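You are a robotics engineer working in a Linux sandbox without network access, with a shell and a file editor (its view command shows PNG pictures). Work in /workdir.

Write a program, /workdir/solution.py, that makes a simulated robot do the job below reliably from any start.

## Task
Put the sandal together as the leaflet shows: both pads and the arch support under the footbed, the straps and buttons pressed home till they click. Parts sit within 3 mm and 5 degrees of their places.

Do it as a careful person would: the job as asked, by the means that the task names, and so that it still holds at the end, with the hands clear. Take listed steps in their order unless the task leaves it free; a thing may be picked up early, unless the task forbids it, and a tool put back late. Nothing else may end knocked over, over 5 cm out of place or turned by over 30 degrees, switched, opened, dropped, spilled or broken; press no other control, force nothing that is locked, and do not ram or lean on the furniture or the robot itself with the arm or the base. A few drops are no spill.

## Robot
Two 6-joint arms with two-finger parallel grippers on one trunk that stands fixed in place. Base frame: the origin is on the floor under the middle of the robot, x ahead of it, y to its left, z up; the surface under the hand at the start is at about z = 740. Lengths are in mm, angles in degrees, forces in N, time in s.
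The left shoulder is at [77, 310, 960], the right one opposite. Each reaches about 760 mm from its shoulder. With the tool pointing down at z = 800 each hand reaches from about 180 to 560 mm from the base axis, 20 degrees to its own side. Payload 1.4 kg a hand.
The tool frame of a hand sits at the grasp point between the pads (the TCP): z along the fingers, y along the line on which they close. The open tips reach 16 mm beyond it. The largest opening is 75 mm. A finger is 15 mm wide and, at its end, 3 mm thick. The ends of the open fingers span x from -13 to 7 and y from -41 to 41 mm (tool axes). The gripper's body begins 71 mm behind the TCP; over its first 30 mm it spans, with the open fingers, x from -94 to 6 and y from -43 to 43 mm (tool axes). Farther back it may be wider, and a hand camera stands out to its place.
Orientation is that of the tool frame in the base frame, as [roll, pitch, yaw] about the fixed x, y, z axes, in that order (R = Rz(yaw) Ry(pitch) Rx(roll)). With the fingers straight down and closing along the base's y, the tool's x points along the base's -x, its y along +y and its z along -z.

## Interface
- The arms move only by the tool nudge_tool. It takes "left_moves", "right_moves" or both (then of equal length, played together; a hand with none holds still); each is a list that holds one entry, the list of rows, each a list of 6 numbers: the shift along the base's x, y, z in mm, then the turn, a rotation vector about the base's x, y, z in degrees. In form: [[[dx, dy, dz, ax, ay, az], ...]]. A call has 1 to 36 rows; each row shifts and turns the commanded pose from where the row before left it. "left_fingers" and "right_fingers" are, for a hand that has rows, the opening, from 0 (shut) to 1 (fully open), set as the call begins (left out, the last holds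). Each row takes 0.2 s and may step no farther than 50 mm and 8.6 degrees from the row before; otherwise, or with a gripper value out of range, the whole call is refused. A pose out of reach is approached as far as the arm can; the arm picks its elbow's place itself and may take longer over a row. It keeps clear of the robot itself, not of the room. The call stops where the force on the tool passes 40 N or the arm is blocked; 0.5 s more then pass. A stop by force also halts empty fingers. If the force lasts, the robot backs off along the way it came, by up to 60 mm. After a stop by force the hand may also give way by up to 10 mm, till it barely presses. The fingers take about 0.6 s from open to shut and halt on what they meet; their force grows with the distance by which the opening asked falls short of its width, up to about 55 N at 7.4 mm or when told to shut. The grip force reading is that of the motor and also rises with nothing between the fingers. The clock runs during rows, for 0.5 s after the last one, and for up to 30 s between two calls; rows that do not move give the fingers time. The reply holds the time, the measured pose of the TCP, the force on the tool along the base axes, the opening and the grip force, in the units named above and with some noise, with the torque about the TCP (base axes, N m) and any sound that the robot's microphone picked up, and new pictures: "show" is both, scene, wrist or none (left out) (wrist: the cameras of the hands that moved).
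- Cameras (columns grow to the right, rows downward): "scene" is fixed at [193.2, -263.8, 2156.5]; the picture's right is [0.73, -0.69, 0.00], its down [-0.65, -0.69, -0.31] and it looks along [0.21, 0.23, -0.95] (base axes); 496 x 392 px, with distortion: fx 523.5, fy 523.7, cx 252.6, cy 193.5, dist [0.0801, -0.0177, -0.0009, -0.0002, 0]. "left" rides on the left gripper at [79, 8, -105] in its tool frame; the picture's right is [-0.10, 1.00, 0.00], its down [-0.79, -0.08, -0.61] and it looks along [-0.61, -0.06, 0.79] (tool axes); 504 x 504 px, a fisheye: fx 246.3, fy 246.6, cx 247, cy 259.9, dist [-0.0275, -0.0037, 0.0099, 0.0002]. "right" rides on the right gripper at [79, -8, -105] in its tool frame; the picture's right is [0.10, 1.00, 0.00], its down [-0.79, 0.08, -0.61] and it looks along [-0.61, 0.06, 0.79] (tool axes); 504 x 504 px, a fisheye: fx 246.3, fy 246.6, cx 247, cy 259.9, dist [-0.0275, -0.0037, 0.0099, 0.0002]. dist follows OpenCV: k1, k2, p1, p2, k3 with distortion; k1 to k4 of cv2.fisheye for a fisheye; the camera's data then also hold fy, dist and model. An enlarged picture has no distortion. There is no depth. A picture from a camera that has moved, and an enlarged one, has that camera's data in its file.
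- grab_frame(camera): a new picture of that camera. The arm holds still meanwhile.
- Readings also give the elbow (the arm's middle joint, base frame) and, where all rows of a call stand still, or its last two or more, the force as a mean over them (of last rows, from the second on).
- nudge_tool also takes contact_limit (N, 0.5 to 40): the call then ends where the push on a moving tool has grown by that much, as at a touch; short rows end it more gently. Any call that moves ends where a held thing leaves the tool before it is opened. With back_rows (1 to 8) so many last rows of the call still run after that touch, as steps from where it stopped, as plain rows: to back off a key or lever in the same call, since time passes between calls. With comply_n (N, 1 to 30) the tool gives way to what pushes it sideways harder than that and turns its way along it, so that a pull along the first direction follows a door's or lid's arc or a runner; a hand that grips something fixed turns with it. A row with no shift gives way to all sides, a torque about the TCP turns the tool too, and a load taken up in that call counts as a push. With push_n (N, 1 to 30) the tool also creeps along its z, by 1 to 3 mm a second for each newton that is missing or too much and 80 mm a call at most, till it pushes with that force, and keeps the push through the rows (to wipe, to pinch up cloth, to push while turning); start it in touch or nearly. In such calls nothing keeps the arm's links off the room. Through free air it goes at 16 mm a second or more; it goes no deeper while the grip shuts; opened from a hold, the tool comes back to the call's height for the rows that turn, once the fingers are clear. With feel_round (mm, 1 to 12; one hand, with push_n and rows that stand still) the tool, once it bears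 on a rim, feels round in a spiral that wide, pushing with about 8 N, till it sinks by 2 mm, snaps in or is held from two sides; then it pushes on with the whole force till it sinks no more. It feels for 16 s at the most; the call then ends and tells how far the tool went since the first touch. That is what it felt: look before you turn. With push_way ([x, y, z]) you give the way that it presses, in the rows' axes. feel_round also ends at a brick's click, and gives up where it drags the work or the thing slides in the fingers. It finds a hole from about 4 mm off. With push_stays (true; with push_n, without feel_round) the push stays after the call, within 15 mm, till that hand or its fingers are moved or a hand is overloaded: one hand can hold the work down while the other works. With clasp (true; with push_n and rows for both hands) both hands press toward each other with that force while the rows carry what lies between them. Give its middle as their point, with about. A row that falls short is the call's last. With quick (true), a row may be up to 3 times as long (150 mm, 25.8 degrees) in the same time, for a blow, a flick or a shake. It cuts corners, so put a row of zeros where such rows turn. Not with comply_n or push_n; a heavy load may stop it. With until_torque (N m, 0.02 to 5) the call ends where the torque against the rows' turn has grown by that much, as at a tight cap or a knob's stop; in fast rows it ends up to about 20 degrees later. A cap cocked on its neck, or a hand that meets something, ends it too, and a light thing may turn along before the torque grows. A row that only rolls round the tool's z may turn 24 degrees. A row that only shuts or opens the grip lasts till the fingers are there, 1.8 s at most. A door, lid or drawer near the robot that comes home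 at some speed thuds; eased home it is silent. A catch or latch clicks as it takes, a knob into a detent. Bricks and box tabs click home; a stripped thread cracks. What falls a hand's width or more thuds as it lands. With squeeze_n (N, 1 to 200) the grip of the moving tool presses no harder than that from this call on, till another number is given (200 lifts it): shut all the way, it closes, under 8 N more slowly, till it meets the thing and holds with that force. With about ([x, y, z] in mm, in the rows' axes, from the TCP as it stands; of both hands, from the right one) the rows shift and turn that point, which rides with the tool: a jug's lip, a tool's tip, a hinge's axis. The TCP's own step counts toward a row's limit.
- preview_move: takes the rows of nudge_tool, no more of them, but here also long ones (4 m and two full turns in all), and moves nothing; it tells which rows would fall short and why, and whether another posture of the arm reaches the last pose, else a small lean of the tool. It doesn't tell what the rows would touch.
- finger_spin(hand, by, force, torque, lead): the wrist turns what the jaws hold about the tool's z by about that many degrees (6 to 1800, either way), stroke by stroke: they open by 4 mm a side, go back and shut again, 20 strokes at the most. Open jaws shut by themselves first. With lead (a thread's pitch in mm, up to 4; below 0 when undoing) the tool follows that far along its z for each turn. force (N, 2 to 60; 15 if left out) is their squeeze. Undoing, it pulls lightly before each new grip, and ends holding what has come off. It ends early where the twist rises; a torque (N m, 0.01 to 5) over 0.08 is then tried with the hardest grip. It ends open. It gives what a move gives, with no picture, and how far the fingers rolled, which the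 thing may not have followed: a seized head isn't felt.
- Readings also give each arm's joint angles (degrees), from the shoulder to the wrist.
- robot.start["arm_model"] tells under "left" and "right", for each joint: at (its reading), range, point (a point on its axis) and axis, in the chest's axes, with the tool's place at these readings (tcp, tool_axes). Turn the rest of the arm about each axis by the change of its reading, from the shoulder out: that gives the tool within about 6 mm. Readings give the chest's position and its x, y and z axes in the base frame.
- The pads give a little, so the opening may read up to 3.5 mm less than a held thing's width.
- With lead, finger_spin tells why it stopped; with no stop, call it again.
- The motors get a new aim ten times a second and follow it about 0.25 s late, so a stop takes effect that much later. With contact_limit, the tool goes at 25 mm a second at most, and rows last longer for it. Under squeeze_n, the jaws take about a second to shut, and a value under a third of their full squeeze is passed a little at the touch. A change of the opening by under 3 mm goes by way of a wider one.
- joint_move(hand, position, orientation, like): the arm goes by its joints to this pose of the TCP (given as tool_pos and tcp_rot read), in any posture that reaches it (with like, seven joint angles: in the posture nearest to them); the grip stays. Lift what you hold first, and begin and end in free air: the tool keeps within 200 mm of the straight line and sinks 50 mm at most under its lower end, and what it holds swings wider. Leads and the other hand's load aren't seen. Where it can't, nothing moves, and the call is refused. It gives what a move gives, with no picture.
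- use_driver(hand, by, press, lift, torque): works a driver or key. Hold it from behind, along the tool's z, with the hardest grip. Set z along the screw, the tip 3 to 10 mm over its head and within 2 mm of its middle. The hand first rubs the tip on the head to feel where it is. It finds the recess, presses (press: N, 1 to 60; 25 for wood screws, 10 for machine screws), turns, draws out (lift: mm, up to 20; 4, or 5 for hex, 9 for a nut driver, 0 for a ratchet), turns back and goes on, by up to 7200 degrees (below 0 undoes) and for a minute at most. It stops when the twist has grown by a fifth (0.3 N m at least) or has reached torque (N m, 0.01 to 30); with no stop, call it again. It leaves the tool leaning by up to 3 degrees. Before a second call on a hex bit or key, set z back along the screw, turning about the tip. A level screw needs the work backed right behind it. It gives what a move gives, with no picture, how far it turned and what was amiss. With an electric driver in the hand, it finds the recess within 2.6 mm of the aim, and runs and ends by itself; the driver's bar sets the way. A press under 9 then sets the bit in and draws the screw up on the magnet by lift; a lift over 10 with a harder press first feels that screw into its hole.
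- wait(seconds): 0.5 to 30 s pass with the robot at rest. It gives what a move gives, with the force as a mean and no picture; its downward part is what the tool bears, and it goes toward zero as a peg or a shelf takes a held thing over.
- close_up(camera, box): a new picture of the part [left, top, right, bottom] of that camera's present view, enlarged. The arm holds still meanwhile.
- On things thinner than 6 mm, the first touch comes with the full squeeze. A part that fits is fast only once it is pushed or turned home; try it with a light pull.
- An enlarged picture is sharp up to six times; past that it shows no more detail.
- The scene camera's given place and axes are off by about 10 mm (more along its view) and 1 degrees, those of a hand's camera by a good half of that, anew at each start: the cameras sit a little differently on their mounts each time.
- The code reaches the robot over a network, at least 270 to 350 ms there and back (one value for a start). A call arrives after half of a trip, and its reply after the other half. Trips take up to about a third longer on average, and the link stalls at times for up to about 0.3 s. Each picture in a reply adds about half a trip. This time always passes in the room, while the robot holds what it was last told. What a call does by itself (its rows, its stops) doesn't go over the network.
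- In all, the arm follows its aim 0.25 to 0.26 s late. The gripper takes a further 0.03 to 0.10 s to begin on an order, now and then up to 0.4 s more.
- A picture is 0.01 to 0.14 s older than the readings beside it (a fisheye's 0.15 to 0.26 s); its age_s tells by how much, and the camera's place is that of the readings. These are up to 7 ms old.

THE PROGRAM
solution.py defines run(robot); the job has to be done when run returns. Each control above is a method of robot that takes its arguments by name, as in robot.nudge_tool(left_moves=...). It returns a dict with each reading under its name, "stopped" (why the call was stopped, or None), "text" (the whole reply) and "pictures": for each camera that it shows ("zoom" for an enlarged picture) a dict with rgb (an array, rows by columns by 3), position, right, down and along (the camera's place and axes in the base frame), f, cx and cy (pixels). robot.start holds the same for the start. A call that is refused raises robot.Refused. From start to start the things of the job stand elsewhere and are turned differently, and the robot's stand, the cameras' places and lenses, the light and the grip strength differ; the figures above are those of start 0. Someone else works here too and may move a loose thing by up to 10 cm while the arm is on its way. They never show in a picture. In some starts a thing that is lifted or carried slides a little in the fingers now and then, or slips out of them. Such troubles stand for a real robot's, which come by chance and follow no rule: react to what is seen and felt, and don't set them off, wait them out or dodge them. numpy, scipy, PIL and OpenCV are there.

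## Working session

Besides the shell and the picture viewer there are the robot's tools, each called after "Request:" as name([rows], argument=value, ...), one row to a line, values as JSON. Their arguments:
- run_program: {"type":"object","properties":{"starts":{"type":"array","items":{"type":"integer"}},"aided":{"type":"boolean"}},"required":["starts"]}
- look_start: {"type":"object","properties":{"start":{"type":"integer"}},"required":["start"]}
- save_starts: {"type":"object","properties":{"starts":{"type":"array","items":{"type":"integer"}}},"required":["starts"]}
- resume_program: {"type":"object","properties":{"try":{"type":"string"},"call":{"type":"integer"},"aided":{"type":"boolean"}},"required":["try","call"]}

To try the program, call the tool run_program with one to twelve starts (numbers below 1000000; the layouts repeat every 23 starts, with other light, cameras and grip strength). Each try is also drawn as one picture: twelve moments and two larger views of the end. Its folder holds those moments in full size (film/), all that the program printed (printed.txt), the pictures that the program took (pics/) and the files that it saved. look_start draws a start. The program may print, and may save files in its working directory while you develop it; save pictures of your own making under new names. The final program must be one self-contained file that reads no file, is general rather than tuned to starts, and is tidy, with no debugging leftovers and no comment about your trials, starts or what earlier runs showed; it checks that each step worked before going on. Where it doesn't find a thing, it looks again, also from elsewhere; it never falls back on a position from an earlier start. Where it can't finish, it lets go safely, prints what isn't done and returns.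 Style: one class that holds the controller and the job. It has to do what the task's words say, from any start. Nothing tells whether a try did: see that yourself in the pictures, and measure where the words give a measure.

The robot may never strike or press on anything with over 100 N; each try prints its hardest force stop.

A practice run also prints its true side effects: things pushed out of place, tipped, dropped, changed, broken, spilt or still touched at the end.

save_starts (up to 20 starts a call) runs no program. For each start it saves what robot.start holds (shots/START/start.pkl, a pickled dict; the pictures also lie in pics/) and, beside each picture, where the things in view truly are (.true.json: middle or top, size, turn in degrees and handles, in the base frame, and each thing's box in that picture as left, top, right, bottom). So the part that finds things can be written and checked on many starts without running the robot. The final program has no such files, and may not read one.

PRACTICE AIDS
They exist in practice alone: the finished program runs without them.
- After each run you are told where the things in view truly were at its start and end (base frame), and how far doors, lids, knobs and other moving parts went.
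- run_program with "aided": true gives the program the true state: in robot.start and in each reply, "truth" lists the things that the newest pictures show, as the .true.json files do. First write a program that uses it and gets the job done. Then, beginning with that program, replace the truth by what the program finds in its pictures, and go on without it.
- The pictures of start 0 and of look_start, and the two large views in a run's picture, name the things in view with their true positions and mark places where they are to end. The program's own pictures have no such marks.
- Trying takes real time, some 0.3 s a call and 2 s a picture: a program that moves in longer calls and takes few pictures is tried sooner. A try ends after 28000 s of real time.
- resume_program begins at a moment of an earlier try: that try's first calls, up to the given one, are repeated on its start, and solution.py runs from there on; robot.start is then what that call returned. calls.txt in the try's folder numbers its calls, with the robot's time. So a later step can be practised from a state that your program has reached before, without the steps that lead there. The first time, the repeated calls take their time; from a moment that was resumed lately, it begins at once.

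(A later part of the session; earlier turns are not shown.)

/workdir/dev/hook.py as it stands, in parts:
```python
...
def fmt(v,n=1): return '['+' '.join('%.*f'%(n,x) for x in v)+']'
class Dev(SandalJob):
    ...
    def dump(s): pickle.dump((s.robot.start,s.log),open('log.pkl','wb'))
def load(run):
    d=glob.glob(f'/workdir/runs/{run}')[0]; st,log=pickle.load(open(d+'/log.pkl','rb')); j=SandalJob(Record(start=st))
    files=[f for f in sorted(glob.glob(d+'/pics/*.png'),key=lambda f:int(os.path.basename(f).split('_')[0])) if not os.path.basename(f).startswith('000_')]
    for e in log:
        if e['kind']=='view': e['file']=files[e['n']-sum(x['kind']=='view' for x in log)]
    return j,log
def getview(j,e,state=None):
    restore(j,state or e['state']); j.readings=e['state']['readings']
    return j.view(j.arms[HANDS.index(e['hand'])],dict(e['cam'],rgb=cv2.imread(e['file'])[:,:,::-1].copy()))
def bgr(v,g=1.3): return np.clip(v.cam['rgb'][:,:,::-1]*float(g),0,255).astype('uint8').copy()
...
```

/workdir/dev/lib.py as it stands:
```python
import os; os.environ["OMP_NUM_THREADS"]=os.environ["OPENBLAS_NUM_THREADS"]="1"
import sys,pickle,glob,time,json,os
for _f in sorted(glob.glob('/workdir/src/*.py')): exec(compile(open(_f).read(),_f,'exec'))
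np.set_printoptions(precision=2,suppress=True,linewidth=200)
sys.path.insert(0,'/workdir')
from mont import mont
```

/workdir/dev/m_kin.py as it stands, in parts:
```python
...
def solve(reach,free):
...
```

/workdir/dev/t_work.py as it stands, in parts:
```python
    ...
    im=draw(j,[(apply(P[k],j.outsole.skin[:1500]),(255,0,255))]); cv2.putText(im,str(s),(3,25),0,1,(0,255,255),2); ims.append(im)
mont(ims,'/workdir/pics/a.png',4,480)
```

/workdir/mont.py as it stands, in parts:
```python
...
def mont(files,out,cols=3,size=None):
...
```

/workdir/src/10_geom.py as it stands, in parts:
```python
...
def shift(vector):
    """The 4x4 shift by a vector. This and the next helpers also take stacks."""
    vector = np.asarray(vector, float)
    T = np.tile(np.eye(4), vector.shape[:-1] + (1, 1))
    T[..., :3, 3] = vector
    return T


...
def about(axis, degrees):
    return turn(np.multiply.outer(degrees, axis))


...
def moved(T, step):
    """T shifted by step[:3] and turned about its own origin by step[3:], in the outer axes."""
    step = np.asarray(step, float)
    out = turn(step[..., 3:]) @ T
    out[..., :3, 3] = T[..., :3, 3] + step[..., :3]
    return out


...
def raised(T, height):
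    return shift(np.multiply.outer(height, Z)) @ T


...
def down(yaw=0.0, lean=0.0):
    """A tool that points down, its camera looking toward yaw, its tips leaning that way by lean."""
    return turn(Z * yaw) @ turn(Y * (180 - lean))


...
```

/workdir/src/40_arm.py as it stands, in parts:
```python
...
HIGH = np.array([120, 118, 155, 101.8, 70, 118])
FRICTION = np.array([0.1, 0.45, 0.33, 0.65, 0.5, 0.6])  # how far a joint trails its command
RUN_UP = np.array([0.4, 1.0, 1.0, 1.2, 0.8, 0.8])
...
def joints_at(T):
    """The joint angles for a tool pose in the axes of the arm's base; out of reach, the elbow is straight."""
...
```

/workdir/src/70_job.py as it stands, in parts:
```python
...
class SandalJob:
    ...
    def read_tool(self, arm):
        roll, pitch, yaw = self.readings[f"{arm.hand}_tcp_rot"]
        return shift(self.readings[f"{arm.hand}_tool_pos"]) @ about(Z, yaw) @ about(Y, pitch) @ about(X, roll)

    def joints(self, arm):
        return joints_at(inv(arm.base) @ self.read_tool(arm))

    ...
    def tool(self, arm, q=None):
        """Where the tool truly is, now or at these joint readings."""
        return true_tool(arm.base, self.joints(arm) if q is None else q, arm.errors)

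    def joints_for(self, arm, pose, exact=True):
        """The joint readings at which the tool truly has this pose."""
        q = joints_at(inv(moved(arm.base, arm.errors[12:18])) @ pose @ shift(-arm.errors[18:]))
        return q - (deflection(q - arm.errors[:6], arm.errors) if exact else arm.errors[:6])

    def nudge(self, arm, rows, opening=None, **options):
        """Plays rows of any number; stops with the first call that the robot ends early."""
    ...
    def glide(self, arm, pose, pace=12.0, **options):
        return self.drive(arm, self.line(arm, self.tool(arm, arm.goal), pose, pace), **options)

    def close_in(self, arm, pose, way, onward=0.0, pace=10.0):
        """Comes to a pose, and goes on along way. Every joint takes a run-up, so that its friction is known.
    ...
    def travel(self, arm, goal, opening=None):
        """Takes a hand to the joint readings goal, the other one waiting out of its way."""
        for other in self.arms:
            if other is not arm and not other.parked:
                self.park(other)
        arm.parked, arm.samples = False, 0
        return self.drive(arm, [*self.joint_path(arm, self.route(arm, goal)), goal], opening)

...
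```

Request:
run_program(starts=[141,151], aided=true)

```text
start 141: the program ran to its end; ended at 141 s after 80 calls; force stops 0; side effects: none; picture: runs/018_start141/film.png
truly, at the start (base frame, mm): sandal outsole middle [468.0, -36.0, 749.0], turned -175.0 degrees; heel pad middle [273.0, 120.0, 747.0], turned -140.0 degrees; ball pad middle [611.0, 107.0, 747.0], turned -146.0 degrees; arch support middle [375.0, 74.0, 756.0], turned -24.0 degrees; footbed middle [368.0, 449.0, 749.0], turned -50.0 degrees; instep strap middle [423.0, -382.0, 792.0], turned 76.0 degrees; middle strap middle [446.0, -203.0, 776.0], turned -95.0 degrees; toe strap middle [577.0, -379.0, 771.0], turned -123.0 degrees; strap button middle [315.0, -305.0, 755.0], turned 99.0 degrees; strap button middle [438.0, -455.0, 755.0], turned 124.0 degrees; footbed board middle [438.0, 208.0, 744.0], turned -90.0 degrees; strap board middle [436.0, -410.0, 750.0], turned -88.0 degrees
truly, at the end (base frame, mm): sandal outsole middle [468.0, -36.0, 749.0], turned -175.0 degrees; heel pad middle [273.0, 120.0, 747.0], turned -140.0 degrees; ball pad middle [611.0, 107.0, 747.0], turned -146.0 degrees; arch support middle [375.0, 74.0, 756.0], turned -24.0 degrees; footbed middle [368.0, 449.0, 749.0], turned -50.0 degrees; instep strap middle [423.0, -382.0, 792.0], turned 76.0 degrees; middle strap middle [446.0, -203.0, 776.0], turned -95.0 degrees; toe strap middle [577.0, -379.0, 771.0], turned -123.0 degrees; strap button middle [315.0, -305.0, 755.0], turned 99.0 degrees; strap button middle [438.0, -455.0, 755.0], turned 124.0 degrees; footbed board middle [438.0, 208.0, 744.0], turned -90.0 degrees; sandal leaflet middle [780.0, -70.0, 873.0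], turned -83.0 degrees; strap board middle [436.0, -410.0, 750.0], turned -88.0 degrees
q [22. 45. 55. 65. -1. -3.]
first [ 0.84  0.78 -2.47  0.17 -0.    0.13]
hover [-0.83 -0.31 -0.09 -0.08  0.12 -0.09] [1.01 0.32 0.67 0.12 0.16 0.25]
8 in 1 [-1.16  0.27  0.48 -0.13  0.18  0.03] [0.43 0.37 0.15 0.07 0.09 0.17]
8 in 3 [-0.25  0.04  0.33 -0.08  0.02  0.  ] [0.21 0.27 0.32 0.07 0.09 0.21]
16 in 2 [-1.4  -0.25 -0.08 -0.09  0.23  0.13] [0.29 0.34 0.23 0.07 0.13 0.13]
lift [ 2.7  -0.03  3.97  0.25 -0.57  0.08] [1.01 0.35 0.41 0.05 0.13 0.08]
q [29. 37. 69. 74. -1. 79.]
first [ 1.38 -0.31 -0.19 -0.23 -0.42 -0.  ]
hover [-0.26  0.07 -0.17  0.08  0.14 -0.07] [0.49 0.39 0.87 0.17 0.15 0.31]
8 in 1 [-0.73 -0.05  0.47  0.03 -0.01  0.21] [0.53 0.37 0.3  0.08 0.11 0.13]
8 in 3 [-0.02  0.    0.11  0.06 -0.13  0.16] [0.39 0.27 0.25 0.11 0.1  0.16]
16 in 2 [-0.51 -0.44 -0.1   0.02  0.01  0.16] [0.63 0.43 0.27 0.04 0.09 0.27]
lift [ 3.16  0.    3.68  0.38 -0.62  0.1 ] [0.25 0.71 0.29 0.14 0.11 0.09]

start 151: the program ran to its end; ended at 136 s after 80 calls; force stops 0; side effects: none; picture: runs/018_start151/film.png
truly, at the start (base frame, mm): sandal outsole middle [432.0, -29.0, 749.0], turned 19.0 degrees; heel pad middle [376.0, 407.0, 756.0], turned -59.0 degrees; ball pad middle [252.0, 162.0, 756.0], turned 72.0 degrees; arch support middle [284.0, 356.0, 756.0], turned -60.0 degrees; footbed middle [480.0, 207.0, 758.0], turned -151.0 degrees; instep strap middle [562.0, -254.0, 787.0], turned -93.0 degrees; middle strap middle [401.0, -293.0, 785.0], turned -26.0 degrees; toe strap middle [457.0, -478.0, 766.0], turned 101.0 degrees; strap button middle [524.0, -197.0, 755.0], turned -95.0 degrees; strap button middle [362.0, -428.0, 755.0], turned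 148.0 degrees; footbed board middle [363.0, 292.0, 744.0], turned -87.0 degrees; strap board middle [398.0, -325.0, 750.0], turned -86.0 degrees
truly, at the end (base frame, mm): sandal outsole middle [432.0, -29.0, 749.0], turned 19.0 degrees; heel pad middle [376.0, 407.0, 756.0], turned -59.0 degrees; ball pad middle [252.0, 162.0, 756.0], turned 72.0 degrees; arch support middle [284.0, 356.0, 756.0], turned -60.0 degrees; footbed middle [480.0, 207.0, 758.0], turned -151.0 degrees; instep strap middle [562.0, -254.0, 787.0], turned -93.0 degrees; middle strap middle [401.0, -293.0, 785.0], turned -26.0 degrees; toe strap middle [457.0, -478.0, 766.0], turned 101.0 degrees; strap button middle [524.0, -197.0, 755.0], turned -95.0 degrees; strap button middle [362.0, -428.0, 755.0], turned 148.0 degrees; strap board middle [398.0, -325.0, 750.0], turned -86.0 degrees; footbed board middle [363.0, 292.0, 744.0], turned -87.0 degrees; sandal leaflet middle [743.0, -26.0, 873.0], turned -93.0 degrees
q [22. 45. 55. 65. -1. -3.]
first [ 0.62  0.77 -1.57  0.13  0.09  0.03]
hover [-0.19  0.23 -0.32 -0.09  0.11 -0.02] [1.03 0.76 1.36 0.11 0.15 0.27]
8 in 1 [-2.03 -1.06  0.24 -0.05  0.19  0.03] [1.01 0.86 0.9  0.07 0.12 0.19]
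8 in 3 [-0.56 -1.07 -0.36 -0.01  0.04  0.06] [1.   0.82 0.64 0.07 0.1  0.2 ]
16 in 2 [-1.54 -1.94 -0.59 -0.04  0.19  0.05] [0.59 0.5  0.52 0.06 0.09 0.2 ]
lift [ 3.21 -0.61  3.09  0.3  -0.77  0.11] [0.6  0.29 0.41 0.07 0.08 0.14]
q [29. 37. 69. 74. -1. 79.]
first [ 1.91 -0.75  0.41  0.11 -0.51  0.1 ]
hover [-0.77 -0.14 -0.03 -0.08  0.06 -0.1 ] [0.84 1.23 0.39 0.07 0.12 0.26]
8 in 1 [-0.22  0.08  0.05  0.02  0.14  0.02] [0.83 0.51 0.89 0.12 0.11 0.14]
8 in 3 [ 1.28  0.39 -0.29  0.07  0.03 -0.02] [0.46 0.38 0.54 0.09 0.11 0.14]
16 in 2 [-0.13 -0.54 -0.23 -0.03  0.13 -0.04] [0.83 0.8  0.67 0.07 0.1  0.29]
lift [ 2.2  -0.19  4.19  0.37 -0.45 -0.02] [1.1  1.02 1.32 0.05 0.12 0.07]
```

```bash
cd /workdir; cat > dev/t_fr4.py <<'E'
exec(open('/workdir/dev/hook.py').read())
for run in sys.argv[1:]:
    j,log=load(run); C={a.hand:j.read_tool(a) for a in j.arms}; D={a.hand:np.zeros(6) for a in j.arms}; A=[];B=[]; last={}
    for e in log:
        if e['kind']!='call' or e['name']!='nudge_tool': continue
        if e['reply']['stopped']: break
        a=j.arms['right_moves' in e['args']]; j.readings=e['reply']; qs=[joints_at(inv(a.base)@C[a.hand])]
        for r in e['args'][a.hand+'_moves'][0]: C[a.hand]=moved(C[a.hand],r); qs.append(joints_at(inv(a.base)@C[a.hand]))
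        d=D[a.hand]
        for x in np.diff(qs,axis=0): d=np.clip(d+x/np.array([.2,.6,.4,.8,.6,.7]),-1,1)
        D[a.hand]=d; q=j.joints(a); A.append(np.r_[d,1,a.side,q[1]/50,q[2]/50]); B.append(qs[-1]-q)
    A=np.array(A);B=np.array(B); W=np.linalg.solve(A.T@A+.05*np.eye(10),A.T@B); print(run,len(A),'res',(B-A@W).std(0),'diag',np.diag(W[:6]))
    if run!=sys.argv[1] or 1: print(W[1:4,1:4].ravel(),W[8:,1:4].ravel())
E
python dev/t_fr4.py 015_start141 015_start151 016_start141 018_start141 018_start151
```

```text
015_start141 44 res [0.07 0.17 0.31 0.27 0.11 0.14] diag [0.05 0.28 0.05 0.49 0.44 0.58]
[ 0.28 -0.08  0.06  0.06  0.05 -0.02 -0.01  0.05  0.49] [-0.26  0.27  0.12  0.01 -0.33  0.37]
015_start151 44 res [0.18 0.22 0.33 0.31 0.16 0.26] diag [0.15 0.3  0.14 0.4  0.43 0.65]
[ 0.3  -0.05  0.02  0.06  0.14 -0.1   0.05 -0.01  0.4 ] [-0.75  0.82 -0.14 -0.09  0.04  0.09]
016_start141 69 res [0.05 0.2  0.3  0.23 0.14 0.13] diag [0.1  0.21 0.26 0.37 0.28 0.46]
[ 0.21 -0.07 -0.06 -0.09  0.26 -0.13 -0.07  0.02  0.37] [ 0.27  0.76 -0.45  0.32 -2.54  2.57]
018_start141 80 res [0.06 0.14 0.24 0.24 0.1  0.18] diag [ 0.15  0.1  -0.13  0.36  0.57  0.63]
[ 0.1   0.07 -0.3   0.19 -0.13 -0.02 -0.08 -0.11  0.36] [-0.16  0.34 -1.13  0.25 -0.72  0.39]
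018_start151 80 res [0.13 0.22 0.36 0.28 0.08 0.23] diag [0.16 0.18 0.27 0.26 0.51 0.68]
[ 0.18 -0.09 -0.26  0.03  0.27 -0.2  -0.18  0.09  0.26] [-0.75  1.44 -1.3   0.73 -2.07  1.11]
```

```bash
cd /workdir; sed -i 's/FRICTION = np.array(\[0.1, 0.45, 0.33, 0.65, 0.5, 0.6\])/FRICTION = np.array([0.12, 0.36, 0.08, 0.55, 0.48, 0.6])/' src/40_arm.py
cat > solution.py <<'E'
exec(open('/workdir/dev/hook.py').read())
def run(robot):
    j=Dev(robot); a=j.arms[1]; j.arms[0].parked=True; rng=np.random.default_rng(0)
    try:
      for T0 in (shift((330,-110,771))@down(25,10),shift((560,-130,771))@down(10,25)):
        j.travel(a,j.joints_for(a,raised(T0,100)),0); j.glide(a,raised(T0,20)); print('q',a.goal.round()); R=about(Z,a.goal[0])[:3,:3]
        def err(T): g=gap(j.tool(a),T); return np.r_[g[:3]@R,g[3:]]
        F=lambda:np.array(j.readings['right_force'])@R
        for i in range(6):
            j.close_in(a,T0,-Z); H=j.tool(a); e=err(T0); t=j.readings['time']; n=(4,4,4,8,8,20)[i]
            j.nudge(a,np.zeros((3,6)),push_n=n,push_way=[0,0,-1]); print(n,'hover',fmt(e[:3]),'then',fmt(err(H)),fmt(F(),0),'%.1fs'%(j.readings['time']-t),j.readings['stopped'],[l for l in j.readings['text'].split('\n') if not l.startswith(('left','right','chest','time'))]); B=j.tool(a)
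            j.nudge(a,np.zeros((2,6))); print('    after',fmt(err(B)),fmt(F(),0))
            j.nudge(a,np.array([[0,0,10,0,0,0]]*2)); print('    up20',fmt(err(B)),fmt(F(),0)); a.goal=j.joints(a); a.samples=0; j.close_in(a,T0,-Z)
        for d in (12,18,24,30):
            j.close_in(a,T0,-Z,d,3); print('pos',d,fmt(err(T0)),fmt(F(),0)); j.glide(a,raised(T0,10))
    finally: j.dump()
E
```

```text
(no output)
```

Request:
run_program(starts=[151], aided=true)

```text
start 151: the program ran to its end; ended at 132 s after 80 calls; force stops 1, the hardest at 45 N; side effects: none; picture: runs/019_start151/film.png
truly, at the start (base frame, mm): sandal outsole middle [432.0, -29.0, 749.0], turned 19.0 degrees; heel pad middle [376.0, 407.0, 756.0], turned -59.0 degrees; ball pad middle [252.0, 162.0, 756.0], turned 72.0 degrees; arch support middle [284.0, 356.0, 756.0], turned -60.0 degrees; footbed middle [480.0, 207.0, 758.0], turned -151.0 degrees; instep strap middle [562.0, -254.0, 787.0], turned -93.0 degrees; middle strap middle [401.0, -293.0, 785.0], turned -26.0 degrees; toe strap middle [457.0, -478.0, 766.0], turned 101.0 degrees; strap button middle [524.0, -197.0, 755.0], turned -95.0 degrees; strap button middle [362.0, -428.0, 755.0], turned 148.0 degrees; footbed board middle [363.0, 292.0, 744.0], turned -87.0 degrees; strap board middle [398.0, -325.0, 750.0], turned -86.0 degrees
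truly, at the end (base frame, mm): sandal outsole middle [432.0, -29.0, 749.0], turned 19.0 degrees; heel pad middle [376.0, 407.0, 756.0], turned -59.0 degrees; ball pad middle [252.0, 162.0, 756.0], turned 72.0 degrees; arch support middle [284.0, 356.0, 756.0], turned -60.0 degrees; footbed middle [480.0, 207.0, 758.0], turned -151.0 degrees; instep strap middle [562.0, -254.0, 787.0], turned -93.0 degrees; middle strap middle [401.0, -293.0, 785.0], turned -26.0 degrees; toe strap middle [457.0, -478.0, 766.0], turned 101.0 degrees; strap button middle [524.0, -197.0, 755.0], turned -95.0 degrees; strap button middle [362.0, -428.0, 755.0], turned 148.0 degrees; sandal leaflet middle [743.0, -26.0, 873.0], turned -93.0 degrees; strap board middle [398.0, -325.0, 750.0], turned -86.0 degrees; footbed board middle [363.0, 292.0, 744.0], turned -87.0 degrees
.0 -0.0 0.0 -0.0] [-1 -1 2]
    up20 [2.8 0.2 16.7 0.4 -0.6 0.0] [0 -2 -4]
8 hover [-0.6 0.1 1.1] then [0.3 0.1 -6.0 -0.1 0.0 -0.0] [-0 -0 3] 1.5s None []
    after [0.1 0.2 -0.6 -0.0 0.0 0.1] [-1 -1 4]
    up20 [2.7 -0.3 16.5 0.3 -0.5 0.0] [1 -0 -3]
8 hover [0.6 0.4 -0.0] then [0.2 -0.3 -6.3 0.1 -0.2 -0.2] [-1 -1 3] 1.4s None []
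    after [0.1 0.0 -0.1 -0.0 0.0 -0.0] [-0 -1 3]
    up20 [2.1 0.3 17.2 0.3 -0.4 0.0] [1 -1 -5]
20 hover [-1.0 0.2 0.4] then [-1.5 0.0 -12.2 -0.3 0.3 -0.0] [-4 -1 18] 1.4s None []
    after [0.0 0.0 0.0 0.0 0.0 0.0] [-3 -1 20]
    up20 [4.3 0.1 12.1 0.6 -0.9 -0.1] [-0 -0 -4]
pos 12 [-2.6 -0.8 -11.2 -0.2 0.2 -0.1] [-1 -1 6]
pos 18 [-3.0 -0.8 -12.4 -0.3 0.3 0.0] [1 -1 24]
pos 24 [-5.3 -0.2 -15.5 -0.6 0.6 -0.1] [-3 -0 31]
     #39 stopped in row 14 (right hand): the force on the tool passed its limit at 45 N (the readings are from after the stop); the commanded pose is now the measured one []
pos 30 [-2.7 -0.2 -11.7 -0.1 0.1 0.1] [3 -0 7]
q [19. 54. 57. 44.  4.  9.]
4 hover [-6.6 -6.2 -3.7] then [0.9 0.8 -6.7 0.1 -0.1 -0.1] [-1 0 3] 1.5s None ['stops so far: 1, the hardest at 45 N']
    after [0.2 0.0 -0.1 0.0 -0.1 0.0] [-2 0 2]
    up20 [1.0 -1.1 12.8 0.2 -0.5 -0.1] [1 -1 -4]
4 hover [-4.0 -0.5 -1.3] then [0.8 0.0 -6.6 -0.1 -0.1 -0.0] [-4 1 4] 1.5s None ['stops so far: 1, the hardest at 45 N']
    after [0.1 -0.0 -0.3 0.0 0.0 -0.0] [-5 0 3]
    up20 [2.4 0.8 13.9 0.2 -0.6 0.1] [-0 -0 -4]
4 hover [0.1 -0.8 0.8] then [0.5 -0.0 -6.6 0.0 -0.2 -0.1] [-1 -0 2] 1.5s None ['stops so far: 1, the hardest at 45 N']
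    after [0.1 -0.0 -0.1 0.0 -0.1 0.0] [-1 -0 4]
    up20 [2.0 -0.1 13.0 0.2 -0.5 0.0] [1 -0 -4]
8 hover [-2.6 0.3 0.7] then [0.4 0.0 -10.9 -0.0 -0.0 -0.1] [-5 -1 3] 1.4s None ['stops so far: 1, the hardest at 45 N']
    after [-0.1 -0.2 -0.5 -0.0 0.1 -0.0] [-6 -1 3]
    up20 [3.0 0.5 14.7 0.1 -0.6 0.0] [1 -1 -4]
8 hover [-1.4 0.2 -1.5] then [0.3 -0.2 -9.5 0.0 -0.0 -0.2] [-4 -1 3] 1.4s None ['stops so far: 1, the hardest at 45 N']
    after [-0.0 -0.3 -0.1 0.0 0.0 -0.0] [-3 -0 5]
    up20 [3.8 0.2 14.0 0.3 -0.7 0.1] [1 -1 -4]
20 hover [-0.7 -0.2 2.0] then [0.0 -0.1 -13.7 -0.0 0.1 -0.2] [-1 -0 10] 1.5s None ['stops so far: 1, the hardest at 45 N']
    after [0.0 -0.0 -0.1 0.0 -0.0 0.0] [-1 0 10]
    up20 [2.5 0.3 10.9 0.2 -0.8 -0.1] [5 -0 -2]
pos 12 [-1.1 1.3 -10.0 0.3 -0.1 -0.1] [-1 -0 3]
pos 18 [-1.2 0.5 -12.1 -0.0 0.0 0.0] [-4 -0 10]
pos 24 [-2.5 0.6 -13.4 0.1 0.1 -0.3] [-4 -0 18]
pos 30 [-2.9 1.4 -14.8 -0.2 -0.3 -0.1] [-4 -1 26]
```

```bash
cd /workdir; python - <<'E'
exec(open('/workdir/dev/hook.py').read())
for run in ('015_start141','015_start151'):
  j,log=load(run)
  print([(e['call'],e['by'][-2],e['reply']['heard']) for e in log if e['kind']=='call' and e['reply'].get('heard')])
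j,log=load('015_start141'); ims=[]
for e in log:
    if e['kind']=='view' and e['call'] in (58,75,112,166,179,185,191,198,215,234,272,331,342):
        v=getview(j,e); ims.append(bgr(v)); cv2.putText(ims[-1],str(e['call']),(5,25),0,1,(0,255,255),2)
mont(ims,'pics/a.png',5,380)
e=[e for e in log if e['kind']=='call' and e['call']==75][0]; print(e['reply'].get('truth'))
E
```

```text
[(232, 'seat', 'snap'), (309, 'seat', 'snap'), (353, 'travel', 'pop, pop')]
[(392, 'glide', 'snap'), (396, 'set_fingers', 'snap')]
[{'name': 'sandal outsole', 'centre': [467.0, -36.0, 749.0], 'size': [263.0, 117.0, 19.0], 'yaw': -175.0, 'tilt': 0, 'foot_top_z': [740.0, 759.0]}, {'name': 'heel pad', 'centre': [557.0, -29.0, 754.0], 'size': [34.0, 34.0, 14.0], 'yaw': 97.0, 'tilt': 0, 'foot_top_z': [747.0, 762.0]}, {'name': 'ball pad', 'centre': [611.0, 107.0, 747.0], 'size': [42.0, 42.0, 14.0], 'yaw': -146.0, 'tilt': 0, 'foot_top_z': [740.0, 754.0]}, {'name': 'arch support', 'centre': [375.0, 74.0, 756.0], 'size': [66.0, 22.0, 14.0], 'yaw': -24.0, 'tilt': 0, 'foot_top_z': [749.0, 763.0]}, {'name': 'footbed', 'centre': [368.0, 449.0, 749.0], 'size': [252.0, 92.0, 18.0], 'yaw': -50.0, 'tilt': 0, 'foot_top_z': [740.0, 758.0]}, {'name': 'instep strap', 'centre': [423.0, -382.0, 792.0], 'size': [22.0, 81.0, 86.0], 'yaw': 76.0, 'tilt': 0, 'foot_top_z': [749.0, 835.0]}, {'name': 'middle strap', 'centre': [446.0, -203.0, 776.0], 'size': [22.0, 107.0, 72.0], 'yaw': -95.0, 'tilt': 0, 'foot_top_z': [740.0, 812.0]}, {'name': 'toe strap', 'centre': [577.0, -379.0, 771.0], 'size': [22.0, 105.0, 53.0], 'yaw': -123.0, 'tilt': 5, 'foot_top_z': [740.0, 802.0]}, {'name': 'strap button', 'centre': [315.0, -305.0, 755.0], 'size': [20.0, 20.0, 12.0], 'yaw': 99.0, 'tilt': 0, 'foot_top_z': [749.0, 761.0]}, {'name': 'strap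 button', 'centre': [438.0, -455.0, 755.0], 'size': [20.0, 20.0, 12.0], 'yaw': 124.0, 'tilt': 0, 'foot_top_z': [749.0, 761.0]}, {'name': 'sandal leaflet', 'centre': [780.0, -70.0, 873.0], 'size': [420.0, 193.0, 265.0], 'yaw': -83.0, 'tilt': 0, 'foot_top_z': [740.0, 1005.0]}, {'name': 'footbed board', 'centre': [438.0, 208.0, 744.0], 'size': [280.0, 280.0, 9.0], 'yaw': -90.0, 'tilt': 0, 'foot_top_z': [740.0, 749.0]}, {'name': 'strap board', 'centre': [436.0, -410.0, 750.0], 'size': [280.0, 280.0, 20.0], 'yaw': -88.0, 'tilt': 0, 'foot_top_z': [740.0, 760.0]}]
```

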